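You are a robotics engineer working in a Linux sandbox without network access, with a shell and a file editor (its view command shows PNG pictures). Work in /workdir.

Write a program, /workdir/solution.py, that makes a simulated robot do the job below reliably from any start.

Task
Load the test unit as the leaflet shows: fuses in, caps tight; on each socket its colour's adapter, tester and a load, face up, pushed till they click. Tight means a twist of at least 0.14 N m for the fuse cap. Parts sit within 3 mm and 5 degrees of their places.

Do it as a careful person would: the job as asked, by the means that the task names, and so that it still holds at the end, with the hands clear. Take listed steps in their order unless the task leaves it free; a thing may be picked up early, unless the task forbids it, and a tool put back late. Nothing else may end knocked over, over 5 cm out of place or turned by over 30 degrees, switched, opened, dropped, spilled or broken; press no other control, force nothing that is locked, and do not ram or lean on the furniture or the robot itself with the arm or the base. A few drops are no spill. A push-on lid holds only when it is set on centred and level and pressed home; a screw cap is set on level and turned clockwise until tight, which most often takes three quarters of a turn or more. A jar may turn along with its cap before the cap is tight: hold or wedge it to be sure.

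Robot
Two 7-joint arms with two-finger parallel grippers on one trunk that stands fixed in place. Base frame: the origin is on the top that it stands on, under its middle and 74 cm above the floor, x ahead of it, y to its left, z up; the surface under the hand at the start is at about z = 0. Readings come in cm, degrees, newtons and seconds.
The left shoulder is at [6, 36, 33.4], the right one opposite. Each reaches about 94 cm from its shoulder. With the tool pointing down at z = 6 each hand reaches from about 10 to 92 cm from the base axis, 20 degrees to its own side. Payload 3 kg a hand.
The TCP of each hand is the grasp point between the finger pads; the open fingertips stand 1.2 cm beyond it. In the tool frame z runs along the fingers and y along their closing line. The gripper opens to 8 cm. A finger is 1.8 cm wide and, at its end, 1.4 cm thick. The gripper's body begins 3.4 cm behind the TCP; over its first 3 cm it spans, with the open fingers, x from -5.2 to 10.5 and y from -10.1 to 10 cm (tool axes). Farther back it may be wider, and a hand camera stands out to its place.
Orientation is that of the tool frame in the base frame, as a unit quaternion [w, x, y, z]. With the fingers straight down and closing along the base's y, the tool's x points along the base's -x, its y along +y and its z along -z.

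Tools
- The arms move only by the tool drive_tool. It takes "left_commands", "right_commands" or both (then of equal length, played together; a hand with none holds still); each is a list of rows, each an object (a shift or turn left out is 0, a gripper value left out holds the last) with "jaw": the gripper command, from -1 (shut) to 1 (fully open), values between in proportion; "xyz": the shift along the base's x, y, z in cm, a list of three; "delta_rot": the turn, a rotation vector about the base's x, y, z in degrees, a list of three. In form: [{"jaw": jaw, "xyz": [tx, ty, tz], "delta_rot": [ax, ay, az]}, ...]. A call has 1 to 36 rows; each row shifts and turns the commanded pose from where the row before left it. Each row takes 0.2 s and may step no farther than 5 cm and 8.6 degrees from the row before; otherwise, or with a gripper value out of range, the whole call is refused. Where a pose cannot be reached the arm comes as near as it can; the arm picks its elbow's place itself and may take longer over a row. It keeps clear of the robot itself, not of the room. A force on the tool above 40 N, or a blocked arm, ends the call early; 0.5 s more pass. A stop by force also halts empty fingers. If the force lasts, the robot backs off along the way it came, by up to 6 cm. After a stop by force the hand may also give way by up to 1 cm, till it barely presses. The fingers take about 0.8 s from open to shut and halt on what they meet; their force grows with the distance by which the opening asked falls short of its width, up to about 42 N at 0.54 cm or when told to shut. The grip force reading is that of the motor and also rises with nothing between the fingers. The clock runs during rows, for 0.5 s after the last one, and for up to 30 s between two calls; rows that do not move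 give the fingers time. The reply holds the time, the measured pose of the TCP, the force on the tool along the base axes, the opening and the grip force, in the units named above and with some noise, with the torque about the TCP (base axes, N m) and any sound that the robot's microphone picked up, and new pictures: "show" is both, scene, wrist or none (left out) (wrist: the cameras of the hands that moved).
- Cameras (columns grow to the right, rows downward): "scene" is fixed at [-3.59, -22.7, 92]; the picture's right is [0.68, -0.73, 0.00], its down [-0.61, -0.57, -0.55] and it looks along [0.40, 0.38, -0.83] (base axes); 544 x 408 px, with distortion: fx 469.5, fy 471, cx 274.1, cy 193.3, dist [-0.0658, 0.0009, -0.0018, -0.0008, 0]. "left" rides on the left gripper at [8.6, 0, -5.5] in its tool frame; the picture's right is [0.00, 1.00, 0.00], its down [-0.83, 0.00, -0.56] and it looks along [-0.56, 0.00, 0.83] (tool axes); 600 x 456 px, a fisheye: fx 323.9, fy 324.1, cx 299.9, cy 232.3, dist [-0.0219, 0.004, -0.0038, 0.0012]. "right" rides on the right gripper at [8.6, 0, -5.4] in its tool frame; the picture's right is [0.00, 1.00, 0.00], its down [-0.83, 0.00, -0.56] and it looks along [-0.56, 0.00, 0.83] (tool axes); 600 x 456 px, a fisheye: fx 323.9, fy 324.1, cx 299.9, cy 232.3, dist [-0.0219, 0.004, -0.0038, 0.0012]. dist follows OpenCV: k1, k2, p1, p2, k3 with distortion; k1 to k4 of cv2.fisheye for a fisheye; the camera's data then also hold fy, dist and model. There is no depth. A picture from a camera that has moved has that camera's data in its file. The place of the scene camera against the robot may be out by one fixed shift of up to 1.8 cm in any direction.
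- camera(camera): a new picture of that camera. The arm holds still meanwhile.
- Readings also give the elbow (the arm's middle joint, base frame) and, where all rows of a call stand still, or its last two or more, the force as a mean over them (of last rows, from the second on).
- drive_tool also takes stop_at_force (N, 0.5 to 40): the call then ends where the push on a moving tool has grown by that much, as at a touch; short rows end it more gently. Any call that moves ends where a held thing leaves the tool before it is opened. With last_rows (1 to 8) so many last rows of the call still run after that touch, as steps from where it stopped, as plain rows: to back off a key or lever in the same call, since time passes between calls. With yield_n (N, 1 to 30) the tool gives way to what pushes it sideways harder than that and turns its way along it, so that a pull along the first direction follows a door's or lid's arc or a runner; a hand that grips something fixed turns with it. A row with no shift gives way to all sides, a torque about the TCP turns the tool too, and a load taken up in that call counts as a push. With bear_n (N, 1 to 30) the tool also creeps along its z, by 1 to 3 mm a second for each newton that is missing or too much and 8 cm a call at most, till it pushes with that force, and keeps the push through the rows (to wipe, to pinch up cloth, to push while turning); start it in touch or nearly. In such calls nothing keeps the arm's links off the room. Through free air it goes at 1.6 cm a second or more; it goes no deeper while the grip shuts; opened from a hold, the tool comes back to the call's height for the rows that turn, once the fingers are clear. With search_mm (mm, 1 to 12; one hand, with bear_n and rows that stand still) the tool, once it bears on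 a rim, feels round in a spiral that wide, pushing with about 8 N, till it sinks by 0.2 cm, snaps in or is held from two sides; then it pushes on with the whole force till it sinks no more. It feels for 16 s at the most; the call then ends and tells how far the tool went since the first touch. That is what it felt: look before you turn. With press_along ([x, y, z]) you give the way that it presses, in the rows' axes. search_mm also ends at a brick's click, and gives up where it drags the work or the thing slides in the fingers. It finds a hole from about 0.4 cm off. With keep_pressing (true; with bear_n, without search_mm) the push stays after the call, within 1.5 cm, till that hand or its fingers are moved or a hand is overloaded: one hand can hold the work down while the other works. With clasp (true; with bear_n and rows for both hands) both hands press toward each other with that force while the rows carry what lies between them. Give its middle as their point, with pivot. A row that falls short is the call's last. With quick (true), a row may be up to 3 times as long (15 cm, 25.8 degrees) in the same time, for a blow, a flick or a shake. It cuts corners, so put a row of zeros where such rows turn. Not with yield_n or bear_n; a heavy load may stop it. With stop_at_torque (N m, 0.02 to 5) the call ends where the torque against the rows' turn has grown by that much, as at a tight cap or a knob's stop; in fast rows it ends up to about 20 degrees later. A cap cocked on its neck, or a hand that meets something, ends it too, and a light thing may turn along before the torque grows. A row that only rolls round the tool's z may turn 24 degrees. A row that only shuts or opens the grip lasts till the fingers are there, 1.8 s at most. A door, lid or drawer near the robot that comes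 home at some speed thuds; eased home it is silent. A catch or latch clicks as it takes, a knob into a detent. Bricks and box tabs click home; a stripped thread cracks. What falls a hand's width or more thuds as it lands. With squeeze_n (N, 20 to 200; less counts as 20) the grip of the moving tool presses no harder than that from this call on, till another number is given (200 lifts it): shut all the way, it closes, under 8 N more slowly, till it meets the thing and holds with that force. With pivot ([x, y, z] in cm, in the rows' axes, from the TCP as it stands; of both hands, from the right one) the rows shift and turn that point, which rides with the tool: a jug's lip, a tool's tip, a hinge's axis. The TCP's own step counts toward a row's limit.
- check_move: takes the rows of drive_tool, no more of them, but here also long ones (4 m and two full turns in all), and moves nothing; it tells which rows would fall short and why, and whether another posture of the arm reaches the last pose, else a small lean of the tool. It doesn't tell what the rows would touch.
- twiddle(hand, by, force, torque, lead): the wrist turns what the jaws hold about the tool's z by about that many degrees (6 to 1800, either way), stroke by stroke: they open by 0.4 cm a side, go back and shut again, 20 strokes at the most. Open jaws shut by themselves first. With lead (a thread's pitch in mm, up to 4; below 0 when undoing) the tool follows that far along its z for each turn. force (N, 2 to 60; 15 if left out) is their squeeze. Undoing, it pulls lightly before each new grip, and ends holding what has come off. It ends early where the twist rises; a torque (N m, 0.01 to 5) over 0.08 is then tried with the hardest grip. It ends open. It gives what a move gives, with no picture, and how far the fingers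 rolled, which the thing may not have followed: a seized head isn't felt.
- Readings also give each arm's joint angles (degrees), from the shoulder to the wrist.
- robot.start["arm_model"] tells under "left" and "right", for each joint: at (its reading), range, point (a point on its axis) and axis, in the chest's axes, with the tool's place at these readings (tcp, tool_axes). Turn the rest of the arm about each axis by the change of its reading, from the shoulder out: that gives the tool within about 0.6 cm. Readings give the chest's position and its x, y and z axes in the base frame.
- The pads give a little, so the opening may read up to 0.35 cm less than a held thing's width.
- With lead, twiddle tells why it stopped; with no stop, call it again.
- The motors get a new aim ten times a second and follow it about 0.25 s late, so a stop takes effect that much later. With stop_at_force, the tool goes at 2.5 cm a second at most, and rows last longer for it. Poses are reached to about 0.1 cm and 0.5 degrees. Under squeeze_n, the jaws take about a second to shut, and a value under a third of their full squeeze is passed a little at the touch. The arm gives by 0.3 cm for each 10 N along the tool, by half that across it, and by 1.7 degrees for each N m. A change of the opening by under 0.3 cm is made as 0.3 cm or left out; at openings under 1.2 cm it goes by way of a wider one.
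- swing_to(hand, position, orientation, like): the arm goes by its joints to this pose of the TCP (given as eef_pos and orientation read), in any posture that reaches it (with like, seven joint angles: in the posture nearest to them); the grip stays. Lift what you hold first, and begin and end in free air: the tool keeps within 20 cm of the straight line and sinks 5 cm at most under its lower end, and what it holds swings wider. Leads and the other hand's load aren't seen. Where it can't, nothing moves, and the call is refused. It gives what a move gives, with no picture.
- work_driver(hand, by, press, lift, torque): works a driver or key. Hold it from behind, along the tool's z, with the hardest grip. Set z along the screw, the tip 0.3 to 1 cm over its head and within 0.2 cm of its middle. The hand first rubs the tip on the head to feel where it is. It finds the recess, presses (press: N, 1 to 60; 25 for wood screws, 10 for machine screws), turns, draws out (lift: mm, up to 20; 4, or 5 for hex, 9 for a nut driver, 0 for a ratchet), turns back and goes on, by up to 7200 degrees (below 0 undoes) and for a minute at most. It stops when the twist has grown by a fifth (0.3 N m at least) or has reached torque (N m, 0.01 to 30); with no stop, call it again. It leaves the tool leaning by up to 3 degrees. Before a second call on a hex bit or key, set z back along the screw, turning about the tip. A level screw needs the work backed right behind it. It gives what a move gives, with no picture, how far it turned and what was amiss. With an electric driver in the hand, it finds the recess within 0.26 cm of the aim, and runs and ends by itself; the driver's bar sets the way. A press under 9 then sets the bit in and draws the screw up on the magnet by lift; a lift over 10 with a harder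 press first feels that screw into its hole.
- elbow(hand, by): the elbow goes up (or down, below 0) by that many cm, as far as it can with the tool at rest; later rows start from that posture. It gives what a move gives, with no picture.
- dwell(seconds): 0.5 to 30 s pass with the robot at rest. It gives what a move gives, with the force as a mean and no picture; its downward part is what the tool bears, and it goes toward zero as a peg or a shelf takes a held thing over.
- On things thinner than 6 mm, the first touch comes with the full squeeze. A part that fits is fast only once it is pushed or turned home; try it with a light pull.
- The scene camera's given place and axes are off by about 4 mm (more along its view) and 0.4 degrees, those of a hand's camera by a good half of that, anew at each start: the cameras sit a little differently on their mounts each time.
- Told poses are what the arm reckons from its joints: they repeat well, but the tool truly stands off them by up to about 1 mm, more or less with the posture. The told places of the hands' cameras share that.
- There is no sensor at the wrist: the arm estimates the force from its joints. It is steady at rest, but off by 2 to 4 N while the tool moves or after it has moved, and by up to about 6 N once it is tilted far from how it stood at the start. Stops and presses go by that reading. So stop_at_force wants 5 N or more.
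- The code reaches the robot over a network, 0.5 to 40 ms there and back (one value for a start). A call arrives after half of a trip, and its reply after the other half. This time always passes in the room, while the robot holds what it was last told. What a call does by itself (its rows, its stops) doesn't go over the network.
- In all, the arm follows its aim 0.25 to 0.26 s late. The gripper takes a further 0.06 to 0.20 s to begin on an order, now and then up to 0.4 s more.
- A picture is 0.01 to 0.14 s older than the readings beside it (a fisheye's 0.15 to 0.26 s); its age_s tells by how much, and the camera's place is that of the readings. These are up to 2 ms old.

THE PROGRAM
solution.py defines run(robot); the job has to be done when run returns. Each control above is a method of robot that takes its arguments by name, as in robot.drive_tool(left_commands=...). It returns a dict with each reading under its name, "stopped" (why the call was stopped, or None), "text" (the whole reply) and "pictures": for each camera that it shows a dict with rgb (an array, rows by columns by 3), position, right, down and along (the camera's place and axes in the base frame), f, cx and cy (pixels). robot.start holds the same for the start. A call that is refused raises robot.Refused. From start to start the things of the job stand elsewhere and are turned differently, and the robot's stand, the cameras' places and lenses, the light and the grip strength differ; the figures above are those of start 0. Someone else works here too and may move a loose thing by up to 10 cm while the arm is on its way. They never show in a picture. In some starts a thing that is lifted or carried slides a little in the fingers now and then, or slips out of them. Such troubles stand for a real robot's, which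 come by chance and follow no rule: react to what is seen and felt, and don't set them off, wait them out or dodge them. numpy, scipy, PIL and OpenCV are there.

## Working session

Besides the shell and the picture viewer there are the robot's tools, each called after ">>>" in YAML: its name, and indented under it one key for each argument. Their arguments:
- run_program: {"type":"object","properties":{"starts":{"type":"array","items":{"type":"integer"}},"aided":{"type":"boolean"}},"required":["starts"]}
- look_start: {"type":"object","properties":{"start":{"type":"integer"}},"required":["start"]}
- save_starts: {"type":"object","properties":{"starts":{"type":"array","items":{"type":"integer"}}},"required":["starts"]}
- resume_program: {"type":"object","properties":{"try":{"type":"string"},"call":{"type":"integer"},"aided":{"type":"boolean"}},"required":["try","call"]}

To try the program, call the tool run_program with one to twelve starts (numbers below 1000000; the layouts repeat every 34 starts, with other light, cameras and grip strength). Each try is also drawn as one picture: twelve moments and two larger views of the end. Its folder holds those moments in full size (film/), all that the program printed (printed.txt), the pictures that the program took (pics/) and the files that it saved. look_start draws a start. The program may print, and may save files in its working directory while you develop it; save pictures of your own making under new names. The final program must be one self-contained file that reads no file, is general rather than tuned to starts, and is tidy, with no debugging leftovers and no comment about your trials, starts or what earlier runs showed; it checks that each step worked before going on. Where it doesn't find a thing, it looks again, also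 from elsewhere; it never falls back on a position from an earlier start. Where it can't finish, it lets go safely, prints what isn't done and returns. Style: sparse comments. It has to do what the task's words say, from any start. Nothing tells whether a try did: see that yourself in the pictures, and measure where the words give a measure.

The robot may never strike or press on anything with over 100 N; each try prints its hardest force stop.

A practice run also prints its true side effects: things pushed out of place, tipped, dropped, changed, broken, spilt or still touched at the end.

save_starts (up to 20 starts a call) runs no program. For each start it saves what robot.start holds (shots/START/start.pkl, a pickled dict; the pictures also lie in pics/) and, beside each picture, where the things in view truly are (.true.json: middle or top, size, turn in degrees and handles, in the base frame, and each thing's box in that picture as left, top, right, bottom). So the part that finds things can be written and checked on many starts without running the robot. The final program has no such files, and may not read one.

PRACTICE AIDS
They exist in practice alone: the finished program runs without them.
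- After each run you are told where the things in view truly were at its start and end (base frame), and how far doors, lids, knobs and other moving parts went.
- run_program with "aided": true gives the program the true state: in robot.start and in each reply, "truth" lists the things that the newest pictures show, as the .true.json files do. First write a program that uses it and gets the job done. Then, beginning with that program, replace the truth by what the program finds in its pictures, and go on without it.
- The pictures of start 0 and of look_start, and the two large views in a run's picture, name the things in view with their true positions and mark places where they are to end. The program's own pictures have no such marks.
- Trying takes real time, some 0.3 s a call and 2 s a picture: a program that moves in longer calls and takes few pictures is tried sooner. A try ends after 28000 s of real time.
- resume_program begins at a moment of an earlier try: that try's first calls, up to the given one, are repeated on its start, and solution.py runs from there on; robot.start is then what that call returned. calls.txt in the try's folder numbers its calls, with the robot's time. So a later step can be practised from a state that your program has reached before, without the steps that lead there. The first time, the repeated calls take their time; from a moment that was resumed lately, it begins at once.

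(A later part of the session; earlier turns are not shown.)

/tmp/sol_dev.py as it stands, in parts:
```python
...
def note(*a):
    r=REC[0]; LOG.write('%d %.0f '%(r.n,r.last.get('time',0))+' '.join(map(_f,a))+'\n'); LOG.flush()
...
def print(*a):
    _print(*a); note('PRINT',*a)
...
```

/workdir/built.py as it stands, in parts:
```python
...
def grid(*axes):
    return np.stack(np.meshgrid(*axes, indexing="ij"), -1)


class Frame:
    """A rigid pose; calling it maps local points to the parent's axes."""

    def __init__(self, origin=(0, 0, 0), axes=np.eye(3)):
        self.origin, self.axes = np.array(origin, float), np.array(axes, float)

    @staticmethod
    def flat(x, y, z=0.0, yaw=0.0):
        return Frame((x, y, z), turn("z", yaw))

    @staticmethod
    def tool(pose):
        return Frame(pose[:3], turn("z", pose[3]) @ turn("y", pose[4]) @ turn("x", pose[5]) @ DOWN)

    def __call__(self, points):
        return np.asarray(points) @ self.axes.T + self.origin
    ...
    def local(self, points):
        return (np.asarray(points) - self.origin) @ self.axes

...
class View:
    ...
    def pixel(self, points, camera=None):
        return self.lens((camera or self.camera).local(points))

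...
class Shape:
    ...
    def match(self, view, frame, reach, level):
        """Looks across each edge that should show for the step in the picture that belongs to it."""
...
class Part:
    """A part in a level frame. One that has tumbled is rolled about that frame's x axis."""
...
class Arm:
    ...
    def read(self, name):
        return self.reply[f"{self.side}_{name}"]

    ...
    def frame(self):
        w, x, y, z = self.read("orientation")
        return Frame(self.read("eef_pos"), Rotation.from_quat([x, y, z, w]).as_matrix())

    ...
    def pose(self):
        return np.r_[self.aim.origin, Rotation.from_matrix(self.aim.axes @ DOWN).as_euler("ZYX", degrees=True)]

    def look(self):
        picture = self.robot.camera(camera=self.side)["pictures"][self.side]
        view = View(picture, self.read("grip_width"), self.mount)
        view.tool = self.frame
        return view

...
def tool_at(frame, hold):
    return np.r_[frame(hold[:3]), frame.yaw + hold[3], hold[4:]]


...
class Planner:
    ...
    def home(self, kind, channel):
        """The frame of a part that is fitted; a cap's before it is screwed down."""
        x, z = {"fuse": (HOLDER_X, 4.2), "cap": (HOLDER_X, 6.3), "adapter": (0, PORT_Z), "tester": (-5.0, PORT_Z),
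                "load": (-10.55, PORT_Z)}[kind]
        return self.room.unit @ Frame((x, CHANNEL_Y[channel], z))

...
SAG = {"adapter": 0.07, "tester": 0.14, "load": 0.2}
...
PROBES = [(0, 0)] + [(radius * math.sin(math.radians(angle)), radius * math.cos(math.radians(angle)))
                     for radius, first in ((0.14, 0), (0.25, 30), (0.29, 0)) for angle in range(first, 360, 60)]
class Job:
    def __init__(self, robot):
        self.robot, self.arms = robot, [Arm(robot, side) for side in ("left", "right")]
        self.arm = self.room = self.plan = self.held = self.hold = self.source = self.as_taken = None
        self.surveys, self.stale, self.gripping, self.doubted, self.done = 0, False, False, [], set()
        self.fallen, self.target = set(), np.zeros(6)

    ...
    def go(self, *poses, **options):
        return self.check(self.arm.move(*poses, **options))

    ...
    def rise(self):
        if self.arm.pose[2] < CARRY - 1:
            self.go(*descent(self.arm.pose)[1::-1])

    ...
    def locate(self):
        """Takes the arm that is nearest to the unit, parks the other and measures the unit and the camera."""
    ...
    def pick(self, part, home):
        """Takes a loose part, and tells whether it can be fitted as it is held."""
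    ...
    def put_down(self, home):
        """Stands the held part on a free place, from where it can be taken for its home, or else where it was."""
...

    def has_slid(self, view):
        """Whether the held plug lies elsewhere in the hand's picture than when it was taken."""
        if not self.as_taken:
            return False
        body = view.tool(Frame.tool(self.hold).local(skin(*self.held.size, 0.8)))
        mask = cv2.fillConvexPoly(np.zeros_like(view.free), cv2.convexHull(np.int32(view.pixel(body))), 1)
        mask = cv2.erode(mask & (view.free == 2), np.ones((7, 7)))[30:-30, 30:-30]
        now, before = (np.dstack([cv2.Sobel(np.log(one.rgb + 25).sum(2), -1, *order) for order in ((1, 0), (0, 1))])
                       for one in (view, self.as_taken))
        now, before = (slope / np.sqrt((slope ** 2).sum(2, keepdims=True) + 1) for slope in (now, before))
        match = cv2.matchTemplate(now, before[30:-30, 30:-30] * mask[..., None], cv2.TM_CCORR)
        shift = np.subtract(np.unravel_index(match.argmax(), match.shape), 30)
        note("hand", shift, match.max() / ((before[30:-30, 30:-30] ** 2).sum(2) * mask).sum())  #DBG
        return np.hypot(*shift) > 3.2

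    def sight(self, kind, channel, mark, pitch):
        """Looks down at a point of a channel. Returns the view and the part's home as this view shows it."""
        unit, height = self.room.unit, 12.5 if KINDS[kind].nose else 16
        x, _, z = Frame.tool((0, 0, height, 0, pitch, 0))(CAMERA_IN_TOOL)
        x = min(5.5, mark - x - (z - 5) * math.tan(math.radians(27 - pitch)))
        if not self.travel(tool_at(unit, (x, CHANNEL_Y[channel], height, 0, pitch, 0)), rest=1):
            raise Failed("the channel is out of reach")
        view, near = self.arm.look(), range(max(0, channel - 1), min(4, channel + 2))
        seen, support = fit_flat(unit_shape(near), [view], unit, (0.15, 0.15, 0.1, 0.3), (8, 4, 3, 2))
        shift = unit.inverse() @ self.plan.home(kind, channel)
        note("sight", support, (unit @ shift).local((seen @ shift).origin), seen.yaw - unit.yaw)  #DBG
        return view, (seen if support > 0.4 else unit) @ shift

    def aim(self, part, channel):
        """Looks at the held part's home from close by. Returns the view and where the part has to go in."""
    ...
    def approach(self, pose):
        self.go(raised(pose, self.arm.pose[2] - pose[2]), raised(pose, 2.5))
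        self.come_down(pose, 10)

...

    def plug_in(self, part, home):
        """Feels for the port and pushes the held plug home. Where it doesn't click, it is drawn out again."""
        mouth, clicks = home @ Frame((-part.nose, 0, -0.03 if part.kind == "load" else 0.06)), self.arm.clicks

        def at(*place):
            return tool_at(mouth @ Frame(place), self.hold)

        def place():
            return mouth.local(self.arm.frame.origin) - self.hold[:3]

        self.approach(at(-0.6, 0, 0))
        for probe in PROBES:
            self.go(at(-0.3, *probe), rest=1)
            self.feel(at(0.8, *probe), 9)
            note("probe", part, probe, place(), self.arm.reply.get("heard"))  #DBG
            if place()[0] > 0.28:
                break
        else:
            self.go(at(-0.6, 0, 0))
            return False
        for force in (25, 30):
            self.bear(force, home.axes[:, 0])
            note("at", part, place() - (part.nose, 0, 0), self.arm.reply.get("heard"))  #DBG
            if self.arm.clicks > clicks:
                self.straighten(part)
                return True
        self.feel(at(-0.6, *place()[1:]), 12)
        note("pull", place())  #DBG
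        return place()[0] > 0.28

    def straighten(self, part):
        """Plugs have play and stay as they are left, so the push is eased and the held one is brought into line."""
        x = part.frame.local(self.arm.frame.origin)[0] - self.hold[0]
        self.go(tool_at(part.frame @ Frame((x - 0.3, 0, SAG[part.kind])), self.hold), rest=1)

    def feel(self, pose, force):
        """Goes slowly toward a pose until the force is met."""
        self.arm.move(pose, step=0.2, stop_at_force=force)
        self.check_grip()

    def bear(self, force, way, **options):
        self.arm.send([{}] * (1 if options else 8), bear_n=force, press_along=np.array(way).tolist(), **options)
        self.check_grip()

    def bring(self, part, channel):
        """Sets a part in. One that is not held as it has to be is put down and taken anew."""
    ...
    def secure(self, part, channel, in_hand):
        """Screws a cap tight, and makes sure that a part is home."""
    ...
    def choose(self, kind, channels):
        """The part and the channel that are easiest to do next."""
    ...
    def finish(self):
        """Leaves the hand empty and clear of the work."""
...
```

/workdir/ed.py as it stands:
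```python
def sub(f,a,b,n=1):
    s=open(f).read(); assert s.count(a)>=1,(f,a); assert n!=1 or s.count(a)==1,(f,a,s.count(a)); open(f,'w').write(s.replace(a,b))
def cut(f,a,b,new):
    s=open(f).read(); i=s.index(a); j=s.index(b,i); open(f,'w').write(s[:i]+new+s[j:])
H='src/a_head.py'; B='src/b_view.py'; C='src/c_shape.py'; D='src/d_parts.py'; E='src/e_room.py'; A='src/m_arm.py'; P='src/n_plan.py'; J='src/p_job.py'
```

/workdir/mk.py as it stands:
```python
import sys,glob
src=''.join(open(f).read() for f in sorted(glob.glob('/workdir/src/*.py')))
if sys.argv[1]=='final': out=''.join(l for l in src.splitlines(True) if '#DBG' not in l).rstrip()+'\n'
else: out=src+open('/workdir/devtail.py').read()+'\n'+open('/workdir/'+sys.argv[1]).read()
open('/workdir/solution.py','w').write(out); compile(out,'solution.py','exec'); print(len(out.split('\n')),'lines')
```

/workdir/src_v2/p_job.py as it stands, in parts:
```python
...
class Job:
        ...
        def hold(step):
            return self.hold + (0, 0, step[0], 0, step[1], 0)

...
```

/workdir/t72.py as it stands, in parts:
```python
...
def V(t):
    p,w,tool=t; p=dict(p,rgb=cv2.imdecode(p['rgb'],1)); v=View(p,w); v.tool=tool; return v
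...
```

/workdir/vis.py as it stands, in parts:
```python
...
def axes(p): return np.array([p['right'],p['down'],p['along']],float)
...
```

```bash
cd /workdir && cp -r src src_v6 && python3 - <<'E'
import glob,re,numpy as np,collections
R=collections.defaultdict(list)
for f in glob.glob('runs/04[0-5]_*/log.txt'):
    for l in open(f):
        m=re.match(r'\d+ \d+ at (?:\w+ )?(adapter|tester|load) \[(\S+) (\S+) (\S+)\] (.*)',l)
        if m: R[m[1],'snap' in m[5]].append(float(m[2]))
for k,v in sorted(R.items()): print(k,len(v),np.percentile(v,[0,2,10,50,90,100]).round(2), sorted(v)[-12:] if not k[1] else '')
E
sed -n 1,200p src/n_plan.py
```

```text
('adapter', False) 2 [-0.86 -0.86 -0.84 -0.74 -0.64 -0.62] [-0.86, -0.62]
('adapter', True) 193 [-0.39 -0.27 -0.2  -0.12 -0.06  0.04] 
('load', False) 9 [-0.72 -0.72 -0.7  -0.58 -0.51 -0.51] [-0.72, -0.7, -0.68, -0.6, -0.58, -0.53, -0.52, -0.51, -0.51]
('load', True) 185 [-0.3  -0.27 -0.22 -0.12  0.03  0.58] 
('tester', False) 2 [-0.89 -0.88 -0.86 -0.76 -0.65 -0.62] [-0.89, -0.62]
('tester', True) 189 [-0.18 -0.15 -0.1   0.    0.08  0.18] 
# hold: the tool's pose in the part's axes. direct: whether the part can be fitted, or rolled toward face up, so.
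Grip = collections.namedtuple("Grip", "cost hold opening direct")
CARRY = 13.0
LOOK_HEIGHT = 3.6
RELAY_COST = 5.0


def tool_at(frame, hold):
    return np.r_[frame(hold[:3]), frame.yaw + hold[3], hold[4:]]


def raised(pose, by):
    return pose + (0, 0, by, 0, 0, 0)


def above(pose, by):
    """A pose on the way down to this one. A hand that leans far comes in along its fingers."""
    axis = Frame.tool(pose).axes[:, 2] if pose[4] > 40 else np.array([0, 0, -1])
    return pose + np.r_[axis * by / axis[2], 0, 0, 0]


def hover(pose):
    """The pose at carrying height from which the hand comes down; it leans back with the tool."""
    low, axis = above(pose, LOOK_HEIGHT), Frame.tool(pose).axes[:, 2]
    return low + np.r_[axis * max(0, CARRY - low[2]) / axis[2], 0, 0, 0]


def descent(pose):
    return [hover(pose), above(pose, LOOK_HEIGHT), pose]


def swing(yaw, pitch):
    """How far a part that is held so is rolled when the hand leans over to its other side."""
    return yaw * np.sign(pitch) if abs(yaw) == 90 and pitch in (-25, 55) else 0


@functools.cache
def hand_depth(opening, pitch, bank):
    return -Frame.tool((0, 0, 0, 0, pitch, bank))(hand_points(opening))[:, 2].min()


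@functools.cache
def grip_options(kind, roll):
    """The ways to take a part from the table, simplest first. Plugs may be taken askew or end to end."""
    (low, high), (_, nose, (x, _, z)) = lying_size(kind, roll), KINDS[kind]
    middle, length, floor = (low[0] + nose) / 2, nose - low[0], low[2] + 0.2
    stances = [(lift, 0, gap, 0) for lift in (0, 0.5, 1.0) for gap in (0.75, 0.4)]
    stances += [(-1.2, 0, 0.6, 0)] if kind == "fuse" else [(0, bank, 0.7, 0) for bank in (-15, 15)]
    if nose:
        turns = [(x + shift, 0, yaw, high[1] + abs(wrap(yaw, 180)) / 45, 0.7 * abs(shift) + abs(wrap(yaw, 180)) / 20)
                 for yaw in (0, -20, 20, 160, 180, 200) for shift in (0, -0.8, 0.7, 1.4)]
        turns += [(middle, 0, yaw + skew, length / 2 + abs(skew) / 50, 1.5 + abs(skew) / 15)
                  for yaw in (-90, 90) for skew in (0, -15, 15)]
        stances += [(lift, 0, *fingers) for lift in (0, 0.5) for fingers in ((0.5, 0.3), (0.5, -0.3), (0.2, 0))]
    elif roll:
        turns = [(0, y, yaw, high[0], abs(y - 3.4) / 2) for yaw in (-90, 90) for y in (0, 0.6, 1.9, 3.4, 4.0)]
        turns += [(0, high[1] / 2, yaw, high[1] / 2, 2) for yaw in (0, 180)]
        z, floor = 0, low[2] + 0.08
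    else:
        turns = [(*shift * turn("z", yaw)[:2, 0], yaw, high[1], abs(yaw) / 300 + 2 * abs(shift))
                 for yaw in range(-180, 180, 15) for shift in (0, -0.5, 0.5)]
    options = []
    for (x, y, yaw, half, cost), pitch, (lift, bank, gap, side) in itertools.product(
            turns, (0, 8, 15, 25, 35, 45, 55, 60, 65, -25 if roll else -15), stances):
        opening = min(8, round(2 * (half + gap), 1))
        height = max(z + lift, floor + hand_depth(opening, pitch, bank))
        if height < (1.05 if nose and abs(abs(yaw) - 90) < 20 else high[2] + 0.65):
            cost += abs(pitch) / (40 if pitch > 0 else 15) + abs(bank) / 10 + 1.5 * abs(lift) + abs(side)
            direct = not bank and lift >= 0 and not (nose and yaw)
            if roll:
                direct = abs(wrap(roll + swing(yaw, pitch))) < abs(roll) and not (bank or side) and (nose or y > 3)
                cost *= 0.5 if direct else 1
            elif nose and abs(abs(yaw) - 90) < 20:  # a high finger would slip off the plug's tip
                cost += 4 * (height - z)
            options.append(Grip(cost, np.array([x, y + side, height, yaw, pitch, bank], float), opening, bool(direct)))
    return sorted(options, key=lambda grip: grip.cost)


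class Planner:
    """Chooses grips, places to put things down and ways for one arm."""

    def __init__(self, arm, room):
        self.arm, self.room, self.avoid = arm, room, []

    def reaches(self, pose):
        way = descent(pose) + [raised(hover(pose), 7)]
        return all(self.arm.reaches(one) and self.arm.foot_gap(one) > -0.3 for one in way)

    def home(self, kind, channel):
        """The frame of a part that is fitted; a cap's before it is screwed down."""
        x, z = {"fuse": (HOLDER_X, 4.2), "cap": (HOLDER_X, 6.3), "adapter": (0, PORT_Z), "tester": (-5.0, PORT_Z),
                "load": (-10.55, PORT_Z)}[kind]
        return self.room.unit @ Frame((x, CHANNEL_Y[channel], z))

    def fits(self, part, grip, home):
        """Whether the part can be brought home in this grip."""
        x, _, z, _, pitch, _ = grip.hold * (bool(part.nose), 1, 1, 1, 1, 1)
        if abs(pitch) > 35 or z > part.grip[2] + 0.55:
            return False
        pose, back = (tool_at(home @ Frame((-by, 0, 0)), (x, 0, z, 0, pitch, 0)) for by in (0, part.nose + 0.7))
        if not all(self.arm.reaches(one) for one in (pose, back, raised(back, 9))):
            return False
        points = Frame.tool(pose)(hand_points(grip.opening))
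        others = [other for other in self.room.fitted.values() if part.nose or other.kind == "cap"]
        return self.room.gaps(points[points[:, 2] > pose[2] + 0.5], others).min() > 0.4

    def grip(self, part, home, limit, without=None):
        """The cheapest grip, or None. It costs more if the part has to be put down and taken anew."""
        best, fits = None, {}
        near = [other for other in self.room.parts
                if other is not without and np.linalg.norm(other.middle - part.middle) < 18]
        for grip in grip_options(part.kind, part.roll):
            if grip.cost >= limit:
                break
            key = grip.hold[0] * part.nose, grip.hold[2], grip.hold[4]
            if grip.direct and key not in fits:
                fits[key] = home is None or part.roll != 0 or self.fits(part, grip, home)
            pose, direct = tool_at(part.frame, grip.hold), grip.direct and fits[key]
            cost = grip.cost + RELAY_COST * (home is not None and not direct)
            if cost >= limit or not self.arm.reaches(pose):
                continue
            cost += self.risk(pose, grip.opening, near, limit - cost)
            if cost < limit and self.reaches(pose):
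                best, limit = grip._replace(cost=cost, direct=direct), cost
        return best

    def risk(self, pose, opening, parts, limit=np.inf):
        points = hand_points(opening)
        cost = sum(8 / (1 + ((wrap(pose - bad) / (1.5, 1.5, 0.4, 15, 4, 7)) ** 2).sum()) for bad in self.avoid)
        cost += 3 * max(0, 1 - self.arm.foot_gap(pose)) ** 2
        rough = cost + risk(self.room.gaps(Frame.tool(pose)(points[::7]), [])) if cost < limit else cost
        if rough >= limit:
            return rough
        gaps = self.room.gaps(Frame.tool(pose)(points), parts)
        gaps[0] = min(gaps[0], self.room.clearance(Frame.tool(hover(pose))(points[::3])).min() - 0.1)
        return cost + risk(gaps)

    def blockers(self, part, home):
        """The loose parts that would be in the way, or shut in, once this one is fitted."""
        if not part.nose:
            return []
        half = part.size[1][1] + 3.2
        lane = home(grid(np.linspace(part.size[0][0] - 4, 0, 12), np.linspace(-half, half, 12), [1 - PORT_Z]))
        return [other for other in self.room.loose
                if other is not part and other.distance(lane.reshape(-1, 3)).min() < 0]

    def crowding(self, part, home):
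        """A list with the loose neighbour, if any, that is better moved away before this part is taken."""
        grip = self.grip(part, home, 60)
        best, limit = [], (grip.cost if grip else 60) - 1.5 * RELAY_COST
        for other in self.room.loose:
            if other is not part and np.linalg.norm(other.middle - part.middle) < 10:
                then = self.grip(part, home, limit, other)
                first = then and self.grip(other, None, limit - then.cost)
                if first:
                    best, limit = [other], first.cost + then.cost
        return best

    def spot(self, part, hold, opening, home):
        """A bare place to put the held part, from where it can be taken well; with no home, one off the lanes."""
        room = self.room
        local = grid(np.arange(-32, 3, 1.5), np.arange(-33, 34, 1.5), [1.2]).reshape(-1, 3)
        places = room.unit(local)
        space = np.min([room.clearance(places)] + [other.distance(places) for other in room.parts], 0)
        space = np.minimum(space, 2 * ndimage.map_coordinates(room.bare, room.cells(places)[:2], order=1) - 2)
        costs = 20 * np.exp(-space / 2.5) + np.linalg.norm(local[:, :2] - (-12, 0), axis=1) / 8
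        costs += 0.2 * (32 - np.linalg.norm(places[:, :2] - self.arm.shoulder[:2], axis=1)).clip(0)
        in_lanes = (local[:, 0] > -22.5) & (abs(local[:, 1]) < 19.5)
        allowed = (space > (2.5 if part.upright else 4)) & ~(in_lanes & (home is None))
        best, limit = None, 25
        for rank, index in enumerate(sorted(np.flatnonzero(allowed), key=lambda index: costs[index])):
            if limit < costs[index] + 2 + rank / 4:
                break
            for yaw in sorted(range(-150, 181, 30), key=abs):
                frame = Frame.flat(*places[index, :2], -part.size[0][2], room.unit.yaw + yaw)
                frame = frame @ Frame(part.centre * (-1, -1, 0))
                pose, cost = tool_at(frame, hold), costs[index] + abs(yaw) / 30
                if cost + 1 < limit and self.reaches(pose):
                    cost += self.risk(pose, opening, room.parts, limit - cost)
                    again = self.grip(Part(part.kind, part.colour, frame, part.roll), home,
                                      min(limit - cost, RELAY_COST))
                    if again:
                        best, limit = frame, cost + again.cost
        return best

    def route(self, goal, points):
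        """The lowest way to a pose over the table on which these points of the hand keep clear."""
        ways = []
        for height in (CARRY, 20, 28, 37):
            ends = [raised(pose, max(0, height - pose[2])) for pose in (self.arm.pose, goal)]
            way = [ends[0], *self.arm.arc(*ends)]
            gaps = [self.room.clearance(Frame.tool(pose)(points)).min() for pose in way]
            ways.append((min(gaps), way + [goal]))
            if min(gaps) > min(2.0, gaps[0] - 0.2, gaps[-1] - 0.2):
                return way + [goal]
        return max(ways, key=lambda way: way[0])[1]
```

```bash
cd /workdir && cat > /tmp/e1.py <<'E'
from ed import *
sub(B,'''    @staticmethod
    def sample(''','''    def slopes(self):
        """The edges in the light and in two colour contrasts; strong ones count little more than weak ones."""
        layers = np.log(self.rgb + 25) @ np.float32([(1, 1, 1), (6, 0, -6), (-4, 8, -4)]).T
        slopes = np.stack([cv2.Sobel(layers, -1, *order) for order in ((1, 0), (0, 1))], -1)
        return np.moveaxis(slopes / np.sqrt((slopes ** 2).sum(-1, keepdims=True) + 1), 2, 0)

    @staticmethod
    def sample(''')
cut(J,'    def has_slid(','    def sight(','''    def has_slid(self, view=None):
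        """Whether the front of the held plug lies elsewhere in the hand's picture than when it was taken."""
        if not self.as_taken or self.slides[self.held] >= 3:
            return False
        view, (low, high) = view or self.arm.look(), self.held.size
        front = Frame.tool(self.hold).local(grid((low[0] / 2, 0), (low[1], high[1]), high[2:]).reshape(-1, 3))
        mask = cv2.fillConvexPoly(np.zeros_like(view.free), cv2.convexHull(np.int32(view.pixel(view.tool(front)))), 1)
        mask = (cv2.dilate(mask, np.ones((7, 1))) & (view.free == 2))[..., None]
        match = sum(cv2.matchTemplate(now, (before * mask)[30:-30, 30:-30], cv2.TM_CCORR)
                    for now, before in zip(view.slopes(), self.as_taken.slopes()))
        shift = np.subtract(np.unravel_index(match.argmax(), match.shape), 30)
        slid = np.hypot(*shift) > 3.2 and match[29:32, 29:32].max() < 0.95 * match.max()
        note("hand", shift, match[29:32, 29:32].max() / match.max(), "SLID" * int(slid))  #DBG
        self.slides[self.held] += slid
        return slid

''')
sub(J,'self.fallen, self.target = set(), np.zeros(6)','self.fallen, self.target, self.slides, self.jammed = set(), np.zeros(6), collections.Counter(), set()')
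cut(J,'    def plug_in(','    def feel(','''    def plug_in(self, part, home):
        """Feels for the port and pushes the held plug home. Where it jams, it is drawn out again if it will come."""
        mouth = home @ Frame((-part.nose, 0, -0.03 if part.kind == "load" else 0.06))

        def at(*place):
            return tool_at(mouth @ Frame(place), self.hold)

        def place():
            return mouth.local(self.arm.frame.origin) - self.hold[:3]

        self.approach(at(-0.6, 0, 0))
        if self.has_slid():
            return False
        for probe in PROBES:
            self.go(at(-0.3, *probe), rest=1)
            self.feel(at(0.8, *probe), 9)
            note("probe", part, probe, place(), self.arm.reply.get("heard"))  #DBG
            if place()[0] > 0.28:
                break
        else:
            self.go(at(-0.6, 0, 0))
            return False
        if self.push_home(part, home):
            return True
        for _ in range(3):  # the first pull only takes off the push
            self.feel(at(-0.6, *place()[1:]), 10)
            note("pull", place(), self.arm.read("wrist_force"))  #DBG
            if place()[0] < -0.3:
                self.jammed.remove(part)
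                return False
        return True

    def push_home(self, part, home):
        """Tells whether the held plug went home. Plugs have play and stay as they are left, so it is then lined up."""
        clicks = self.arm.clicks
        self.jammed.add(part)
        for force in (25, 30):
            self.bear(force, home.axes[:, 0])
            depth = home.local(self.arm.frame.origin)[0] - self.hold[0]
            note("at", part, home.local(self.arm.frame.origin) - self.hold[:3], self.arm.reply.get("heard"))  #DBG
            self.line_up(part, 0.3)
            if self.arm.clicks > clicks or depth > -0.3:
                self.jammed.remove(part)
                return True
        return False

    def line_up(self, part, ease):
        x = part.frame.local(self.arm.frame.origin)[0] - self.hold[0]
        self.go(tool_at(part.frame @ Frame((x - ease, 0, SAG[part.kind])), self.hold), rest=1)

''')
E
python3 /tmp/e1.py && cat t72.py | head -30; cat ld.py; cat t27.py | head -20
```

```text
from ld import *
D=pickle.load(open('det/hand.pkl','rb'))
def V(t):
    p,w,tool=t; p=dict(p,rgb=cv2.imdecode(p['rgb'],1)); v=View(p,w); v.tool=tool; return v
if __name__=='__main__':
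  ims=[]
  for run,b in(('045_start93',791),('045_start91',681),('045_start83',707),('042_start41',595)):
    e=[e for e in D if e['run']==run and e['b']==b][0]; col=[]
    for c in 'ab':
        v=V(e['v'+c]); im=np.uint8(255*np.clip(v.rgb/230,0,1)**.8)[250:456,200:400,::-1]
        col.append(cv2.resize(cv2.rotate(im,cv2.ROTATE_180),None,fx=1.5,fy=1.5,interpolation=cv2.INTER_CUBIC))
    ims.append(np.vstack(col))
  cv2.imwrite('v/a.png',np.hstack(ims))
import glob,sys,types
def source(): return ''.join(open(f).read() for f in sorted(glob.glob('/workdir/src/*.py')))
import os
if open('/workdir/built.py').read()!=source(): open('/workdir/built.py','w').write(source())
sys.path.insert(0,'/workdir')
from built import *
import pickle,time,json
from tools import montage
np.set_printoptions(precision=2,suppress=True,linewidth=200)
def rec(run):
    f=open(glob.glob(f'/workdir/runs/{run}*/rec.pkl')[0] if '_' not in run else f'/workdir/runs/{run}/rec.pkl','rb'); out=[]
    while True:
        try: n,k,d=pickle.load(f)
        except EOFError: return out
        for p in (d.get('pictures') or {}).values(): p['rgb']=cv2.imdecode(p['rgb'],1)
        out.append((n,k,d))
def pics(R): return [p for n,k,d in R if n=='camera' for p in d['pictures'].values()]
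def show(v,rot=True):
    im=np.uint8(np.clip(v.rgb*(.6+.2*v.free[...,None]),0,255))[...,::-1]
    return cv2.rotate(im,cv2.ROTATE_180) if rot else im.copy()
def truths(R,upto=None):
    T={}
    for n,k,d in R[:upto]:
        for t in d.get('truth') or []: T[(t['name'],tuple(t['centre']))]=t
    return list(T.values())
def survey(run,n=9):
    R=rec(run); idx=[i for i,r in enumerate(R) if r[0]=='camera'][:n]
    V=[]
    for i in idx:
        h=R[i][1]['camera']; d=[x[2] for x in R[:i] if 'time' in x[2]][-1]; w,x,y,z=d[h+'_orientation']
        v=View(R[i][2]['pictures'][h],d[h+'_grip_width']); v.tool=Frame(d[h+'_eef_pos'],Rotation.from_quat([x,y,z,w]).as_matrix()); V.append(v)
    return V,truths(R,idx[-1]+1),R
RUNS=sorted([p.split('/')[-2] for p in glob.glob('/workdir/runs/02[4567]*/rec.pkl')],key=lambda r:int(r.split('start')[1]))
def looks(run,skip=9):
    R=rec(run); last=R[0][2]; out=[]
    for i,(n,k,d) in enumerate(R):
        if 'time' in d: last=d
        if n=='camera':
            h=k['camera']; w,x,y,z=last[h+'_orientation']
            out.append((d['pictures'][h],Frame(last[h+'_eef_pos'],Rotation.from_quat([x,y,z,w]).as_matrix()),last[h+'_grip_width'],last.get('truth')))
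    return out[skip:]

def calibrated(run):
    V,T,R=survey(run)
    y=min((20,-20,30),key=lambda y:abs(y-np.mean([t['centre'][1] for t in T if t['name']=='power adapter'])+23.5))
    u,m,sup=calibrate(V,Frame.flat(45.3,y+.3))
    for v in V: v.camera=v.told@m
    return V,T,u,m,sup
def overlay(v,shape,F,level=2,k=3,crop=True,reach=3,pad=25):
    "F in camera axes"
    P,A,Tg,w=shape.match(v,F,reach,level); px=v.lens(F(P))
    im=cv2.resize(np.uint8(255*np.clip(v.rgb/230,0,1)**.7)[...,::-1],None,fx=k,fy=k,interpolation=cv2.INTER_CUBIC)
    for p,t in zip(px,w): cv2.circle(im,tuple(np.int32((p+.5)*k).tolist()),1,(255,0,255) if t>.5 else (255,255,0),-1)
    if crop and len(px):
        a=np.int32(np.maximum(px.min(0)-pad,0)*k); b=np.int32((px.max(0)+pad)*k); im=im[a[1]:b[1],a[0]:b[0]]
    return cv2.rotate(im,cv2.ROTATE_180)
def R_(n): return [r for r in RUNS if r.endswith('start%d'%n)][0]
def ortho(V,lo,hi,z,cell=.1):
    P=grid(np.arange(lo[0],hi[0],cell),np.arange(lo[1],hi[1],cell),[z])[:,:,0]; tot=0; W=1e-3
    for v in V:
        px=v.pixel(P); w=v.sees(px)*(900/((P-v.camera.origin)**2).sum(-1))**3; tot=tot+v.sample(v.rgb,px)*w[...,None]; W=W+w
    return np.uint8(np.clip(tot/W[...,None]*1.2,0,255))[::-1,::-1,::-1].copy()
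def draw(im,p,hi,cell=.1,col=(255,0,255),txt=''):
    (x0,y0,_),(x1,y1,_)=p.size; Q=p.frame([(x0,y0,0),(x1,y0,0),(x1+p.nose,0,0),(x1,y1,0),(x0,y1,0)])[:,:2]
    q=np.int32((np.array(hi)-Q)[:,::-1]/cell); cv2.polylines(im,[q],True,col,1); cv2.putText(im,txt,tuple(q.max(0).tolist()),0,.4,col)
from ld import *
import pickle
def raw(run):
    f=open(f'/workdir/runs/{run}/rec.pkl','rb')
    while True:
        try: n,k,d=pickle.load(f)
        except EOFError: return
        yield n,k,d
def yaw(d,h):
    w,x,y,z=d[h+'_orientation']; return Rotation.from_matrix(Rotation.from_quat([x,y,z,w]).as_matrix()@DOWN).as_euler('ZYX',degrees=True)[0]
if __name__=='__main__':
  for run in sys.argv[1:]:
    last=None; line=[]; cur=None; tot=0
    for i,(n,k,d) in enumerate(raw(run)):
        if n=='drive_tool' and 'stop_at_torque' in k:
            h='left' if 'left_commands' in k else 'right'; p=np.array(d[h+'_eef_pos'])
            def cap(d):
                T=[t for t in d.get('truth',[]) if t['name']=='fuse cap' and np.linalg.norm(np.subtract(t['centre'],p)[:2])<1]
                return T[0] if T else None
            a,b=cap(last),cap(d)
```

```bash
cd /workdir && cat > e9.py <<'E'
def main(robot):
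    job=Job(robot); job.locate(); ch=1; arm=job.arm
    for kind in ('adapter','tester','load'):
        home=job.plan.home(kind,ch)
        def st():
            T=sorted([t for t in arm.reply.get('truth') or [] if t['name'][:4] in('load','usb ','powe') and abs(t['centre'][1]-home.origin[1])<1 and t['centre'][2]>2.2],key=lambda t:t['centre'][0])
            return ' '.join('%.1f,%.1f/%d'%(t['centre'][0],t['centre'][2],t['tilt']) for t in T[:3])+' F%.0f,%.0f'%tuple(arm.read('wrist_force')[::2])
        part,_=job.choose(kind,[ch])
        for d in {'adapter':(4,),'tester':(3,5),'load':(3,4.5,6,-4)}[kind]:
            while not job.pick(part,home): job.put_down(home)
            job.hold[4]+=d; job.as_taken=None; job.hold[4]-=d
            view,port=job.aim(part,ch); job.hold[4]+=d
            r=job.plug_in(part,port); print('EXP',kind,d,r,part in job.jammed,st())
            if r:
                x0=arm.pose.copy()
                for f in (10,10,14,18,22,26,30):
                    job.feel(x0-(2.2,0,0,0,0,0),f); note('PULL',f,arm.frame.origin-x0[:3],st())
                    if arm.frame.origin[0]<x0[0]-1.9: break
                print('  out at',f,st())
            job.rise(); job.hold[4]-=d; job.put_down(home)
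        job.bring(part,ch); job.secure(part,ch,True)
    job.finish()
E
python3 mk.py e9.py; cat > t78.py <<'E'
from t72 import *
import built
n=0
built.note=lambda *a: L.append(a)
for e in D:
    L=[]; job=Job.__new__(Job); job.as_taken=V(e['va']); job.held=Part(e['kind'],e['colour'],Frame()); job.hold=e['hold'].copy(); job.hold[[1,3,5]]=0; job.slides=collections.Counter()
    s=job.has_slid(V(e['vb']))
    if s or (e['tb'] and abs(e['tb'][0]-90)>1): print(e['kind'],L[0][1],'%.2f'%L[0][2],s,e['run'],e['b'],e['tb'] and e['tb'][0],e['probes'],e['snap'])
print(len(D))
E
(timeout 900 python3 t78.py > /tmp/t78.txt 2>&1 &)
```

```text
1705 lines
```

>>> run_program:
  starts: [0,2,5,9]
  aided: true

```text
start 0: the program ran to its end; ended at 92 s after 47 calls; force stops 0; side effects: rack adapter yellow is still touched; picture: runs/046_start0/film.png
truly, at the start (base frame, cm): cartridge fuse middle [43.7, 33.0, 1.9], turned 73.0 degrees; cartridge fuse middle [39.8, 3.7, 1.9], turned 166.0 degrees; cartridge fuse middle [36.3, 21.1, 1.9], turned -79.0 degrees; cartridge fuse middle [14.0, -1.0, 1.9], turned -179.0 degrees; power adapter middle [38.0, 39.8, 1.6], turned -85.0 degrees; usb tester middle [23.4, -12.2, 0.8], turned -78.0 degrees; load resistor middle [32.0, 10.0, 1.0], turned -114.0 degrees; fuse cap middle [18.2, 20.8, 1.4], turned -49.0 degrees; power adapter middle [28.6, 40.0, 1.6], turned -94.0 degrees; usb tester middle [22.1, 1.3, 0.8], turned -91.0 degrees; load resistor middle [37.0, -9.4, 1.0], turned -114.0 degrees; fuse cap middle [43.2, 20.6, 1.4], turned -102.0 degrees; power adapter middle [38.4, 47.0, 1.6], turned -87.0 degrees; usb tester middle [37.1, -2.0, 0.8], turned -93.0 degrees; load resistor middle [39.8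, 11.8, 1.0], turned -117.0 degrees; fuse cap middle [38.9, 58.0, 1.4], turned 112.0 degrees
truly, at the end (base frame, cm): cartridge fuse middle [43.7, 33.0, 1.9], turned 73.0 degrees; cartridge fuse middle [39.8, 3.7, 1.9], turned 166.0 degrees; cartridge fuse middle [36.3, 21.1, 1.9], turned -79.0 degrees; cartridge fuse middle [14.0, -1.0, 1.9], turned -179.0 degrees; power adapter middle [38.0, 39.8, 1.6], turned -85.0 degrees; usb tester middle [23.4, -12.2, 0.8], turned -78.0 degrees; load resistor middle [32.0, 10.0, 1.0], turned -114.0 degrees; fuse cap middle [18.2, 20.8, 1.4], turned -49.0 degrees; power adapter middle [41.2, 23.8, 4.2], turned -90.0 degrees; usb tester middle [22.1, 1.3, 0.8], turned -91.0 degrees; load resistor middle [37.0, -9.4, 1.0], turned -114.0 degrees; fuse cap middle [43.3, 20.5, 1.4], turned -102.0 degrees; power adapter middle [38.4, 47.0, 1.6], turned -87.0 degrees; usb tester middle [37.1, -2.0, 0.8], turned -93.0 degrees; load resistor middle [39.8, 11.8, 1.0], turned -117.0 degrees; fuse cap middle [38.9, 58.0, 1.4], turned 112.0 degrees
CRASH Failed("something is in the hand's way") come_down:1127 < approach:1396 < plug_in:1424 < main:1695 < run:1678
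end t=91.9 cpu=39 calls=47

start 2: the program ran to its end; ended at 67 s after 33 calls; force stops 0; side effects: rack adapter yellow is still touched; picture: runs/046_start2/film.png
truly, at the start (base frame, cm): cartridge fuse middle [40.4, -27.0, 1.9], turned -94.0 degrees; cartridge fuse middle [36.1, -28.8, 1.9], turned -41.0 degrees; cartridge fuse middle [41.5, -10.6, 1.9], turned -27.0 degrees; cartridge fuse middle [30.4, -16.3, 1.9], turned -116.0 degrees; power adapter middle [37.6, 0.4, 1.6], turned -84.0 degrees; usb tester middle [22.6, -43.6, 0.8], turned -117.0 degrees; load resistor middle [23.8, -32.8, 1.0], turned -102.0 degrees; fuse cap middle [14.2, -5.9, 1.4], turned 111.0 degrees; power adapter middle [28.6, 0.0, 1.6], turned -94.0 degrees; usb tester middle [25.7, -38.2, 0.8], turned -91.0 degrees; load resistor middle [33.5, -52.6, 1.0], turned -102.0 degrees; fuse cap middle [38.3, -21.5, 1.4], turned -89.0 degrees; power adapter middle [38.4, 7.0, 1.6], turned -87.0 degrees; usb tester middle [33.3, -43.0, 0.8], turned -89.0 degrees; load resistor middle [48.1, -41.1, 1.0], turned -89.0 degrees; fuse cap middle [32.1, -26.5, 1.4], turned -90.0 degrees
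truly, at the end (base frame, cm): cartridge fuse middle [40.4, -27.0, 1.9], turned -94.0 degrees; cartridge fuse middle [36.1, -28.8, 1.9], turned -41.0 degrees; cartridge fuse middle [41.5, -10.6, 1.9], turned -27.0 degrees; cartridge fuse middle [30.4, -16.3, 1.9], turned -116.0 degrees; power adapter middle [37.6, 0.4, 1.6], turned -84.0 degrees; usb tester middle [22.6, -43.6, 0.8], turned -117.0 degrees; load resistor middle [23.8, -32.8, 1.0], turned -102.0 degrees; fuse cap middle [14.2, -5.9, 1.4], turned 111.0 degrees; power adapter middle [41.2, -16.1, 4.3], turned -90.0 degrees; usb tester middle [25.7, -38.2, 0.8], turned -91.0 degrees; load resistor middle [33.5, -52.6, 1.0], turned -102.0 degrees; fuse cap middle [38.3, -21.5, 1.4], turned -89.0 degrees; power adapter middle [38.4, 7.0, 1.6], turned -87.0 degrees; usb tester middle [33.3, -43.0, 0.8], turned -89.0 degrees; load resistor middle [48.1, -41.1, 1.0], turned -89.0 degrees; fuse cap middle [32.1, -26.5, 1.4], turned -90.0 degrees
CRASH Failed("something is in the hand's way") come_down:1127 < approach:1396 < plug_in:1424 < main:1695 < run:1678
end t=67.1 cpu=30 calls=33

start 5: the program ran to its end; ended at 104 s after 53 calls; force stops 0; side effects: rack adapter yellow is still touched; picture: runs/046_start5/film.png
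truly, at the start (base frame, cm): cartridge fuse middle [40.1, 25.6, 1.9], turned -47.0 degrees; cartridge fuse middle [43.0, 10.1, 1.9], turned -94.0 degrees; cartridge fuse middle [35.2, 18.6, 1.9], turned -44.0 degrees; cartridge fuse middle [34.9, 28.0, 1.9], turned -10.0 degrees; power adapter middle [38.5, 40.3, 1.6], turned -82.0 degrees; usb tester middle [27.9, -9.9, 0.8], turned -100.0 degrees; load resistor middle [17.2, 1.0, 1.0], turned -113.0 degrees; fuse cap middle [28.7, 21.6, 1.4], turned 24.0 degrees; power adapter middle [29.4, 40.7, 1.6], turned -90.0 degrees; usb tester middle [20.6, 16.1, 0.8], turned -97.0 degrees; load resistor middle [40.4, -13.3, 1.0], turned -97.0 degrees; fuse cap middle [42.5, 4.7, 1.4], turned -93.0 degrees; power adapter middle [38.4, 47.0, 1.6], turned -87.0 degrees; usb tester middle [29.2, -3.3, 0.8], turned -89.0 degrees; load resistor middle [43.6, -1.7, 1.0], turned -70.0 degrees; fuse cap middle [39.5, 31.5, 1.4], turned -61.0 degrees
truly, at the end (base frame, cm): cartridge fuse middle [40.1, 25.6, 1.9], turned -47.0 degrees; cartridge fuse middle [43.0, 10.1, 1.9], turned -94.0 degrees; cartridge fuse middle [35.2, 18.6, 1.9], turned -44.0 degrees; cartridge fuse middle [34.9, 28.0, 1.9], turned -10.0 degrees; power adapter middle [38.5, 40.3, 1.6], turned -82.0 degrees; usb tester middle [27.9, -9.9, 0.8], turned -100.0 degrees; load resistor middle [17.2, 1.0, 1.0], turned -113.0 degrees; fuse cap middle [28.7, 21.6, 1.4], turned 24.0 degrees; power adapter middle [41.3, 23.8, 5.1], turned -90.0 degrees; usb tester middle [20.6, 16.1, 0.8], turned -97.0 degrees; load resistor middle [40.4, -13.3, 1.0], turned -97.0 degrees; fuse cap middle [42.5, 4.7, 1.4], turned -93.0 degrees; power adapter middle [38.4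, 47.0, 1.6], turned -87.0 degrees; usb tester middle [29.2, -3.3, 0.8], turned -89.0 degrees; load resistor middle [43.6, -1.7, 1.0], turned -70.0 degrees; fuse cap middle [39.5, 31.5, 1.4], turned -61.0 degrees
CRASH Failed("something is in the hand's way") come_down:1127 < approach:1396 < plug_in:1424 < main:1695 < run:1678
end t=104.2 cpu=39 calls=53

start 9: the program ran to its end; ended at 642 s after 490 calls; force stops 0; side effects: none; picture: runs/046_start9/film.png
truly, at the start (base frame, cm): cartridge fuse middle [24.9, -22.1, 1.9], turned -160.0 degrees; cartridge fuse middle [37.4, -25.9, 1.9], turned -25.0 degrees; cartridge fuse middle [43.9, -11.3, 1.9], turned -20.0 degrees; power adapter middle [38.0, -0.2, 1.6], turned -85.0 degrees; usb tester middle [29.6, -51.9, 0.8], turned -76.0 degrees; load resistor middle [26.1, -43.7, 1.0], turned -88.0 degrees; fuse cap middle [12.1, -5.4, 1.4], turned 13.0 degrees; power adapter middle [27.4, 0.7, 1.6], turned -90.0 degrees; usb tester middle [20.8, -35.0, 0.8], turned -61.0 degrees; load resistor middle [38.4, -52.3, 1.0], turned -65.0 degrees; fuse cap middle [33.2, -12.0, 1.4], turned 178.0 degrees; power adapter middle [38.4, 7.0, 1.6], turned -87.0 degrees; usb tester middle [36.3, -44.4, 0.8], turned -79.0 degrees; load resistor middle [43.2, -38.8, 1.0], turned -90.0 degrees; fuse cap middle [39.2, -33.2, 1.4], turned -71.0 degrees; power adapter middle [29.2, 6.9, 1.6], turned -91.0 degrees
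truly, at the end (base frame, cm): cartridge fuse middle [24.9, -22.1, 1.9], turned -160.0 degrees; cartridge fuse middle [37.4, -25.9, 1.9], turned -25.0 degrees; cartridge fuse middle [43.9, -11.3, 1.9], turned -20.0 degrees; power adapter middle [38.0, -0.2, 1.6], turned -85.0 degrees; usb tester middle [29.6, -51.9, 0.8], turned -76.0 degrees; load resistor middle [26.1, -43.7, 1.0], turned -88.0 degrees; fuse cap middle [12.1, -5.4, 1.4], turned 13.0 degrees; power adapter middle [43.3, -16.2, 3.2], turned -90.0 degrees; usb tester middle [37.7, -16.3, 3.1], turned -90.0 degrees; load resistor middle [38.4, -52.3, 1.0], turned -65.0 degrees; fuse cap middle [26.5, -0.6, 1.6], turned 178.0 degrees; power adapter middle [38.4, 7.0, 1.6], turned -87.0 degrees; usb tester middle [36.3, -44.4, 0.8], turned -79.0 degrees; load resistor middle [43.2, -38.8, 1.0], turned -90.0 degrees; fuse cap middle [39.2, -33.2, 1.4], turned -71.0 degrees; power adapter middle [29.2, 6.9, 1.6], turned -91.0 degrees
EXP adapter 4 True False 43.3,3.2/90 F-24,0
  out at 14 41.1,3.2/90 F-1,1
EXP tester 3 True False 37.7,3.2/90 43.3,3.2/90 F-16,-1
  out at 14 35.5,3.4/90 43.3,3.3/88 F-2,-0
EXP tester 5 False False 35.9,3.1/85 43.3,3.1/92 F-0,-2
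EXP load 3 True False 37.7,3.2/90 43.3,3.2/90 F-15,-0
  out at 30 36.1,3.4/88 43.3,3.2/90 F-1,-2
EXP load 4.5 False False 36.0,2.7/85 43.3,3.1/91 F-1,-2
EXP load 6 False False 36.0,2.5/84 43.3,3.1/91 F1,0
EXP load -4 False False 36.1,3.6/94 43.3,3.2/90 F-1,-3
end t=642.4 cpu=50 calls=490
```

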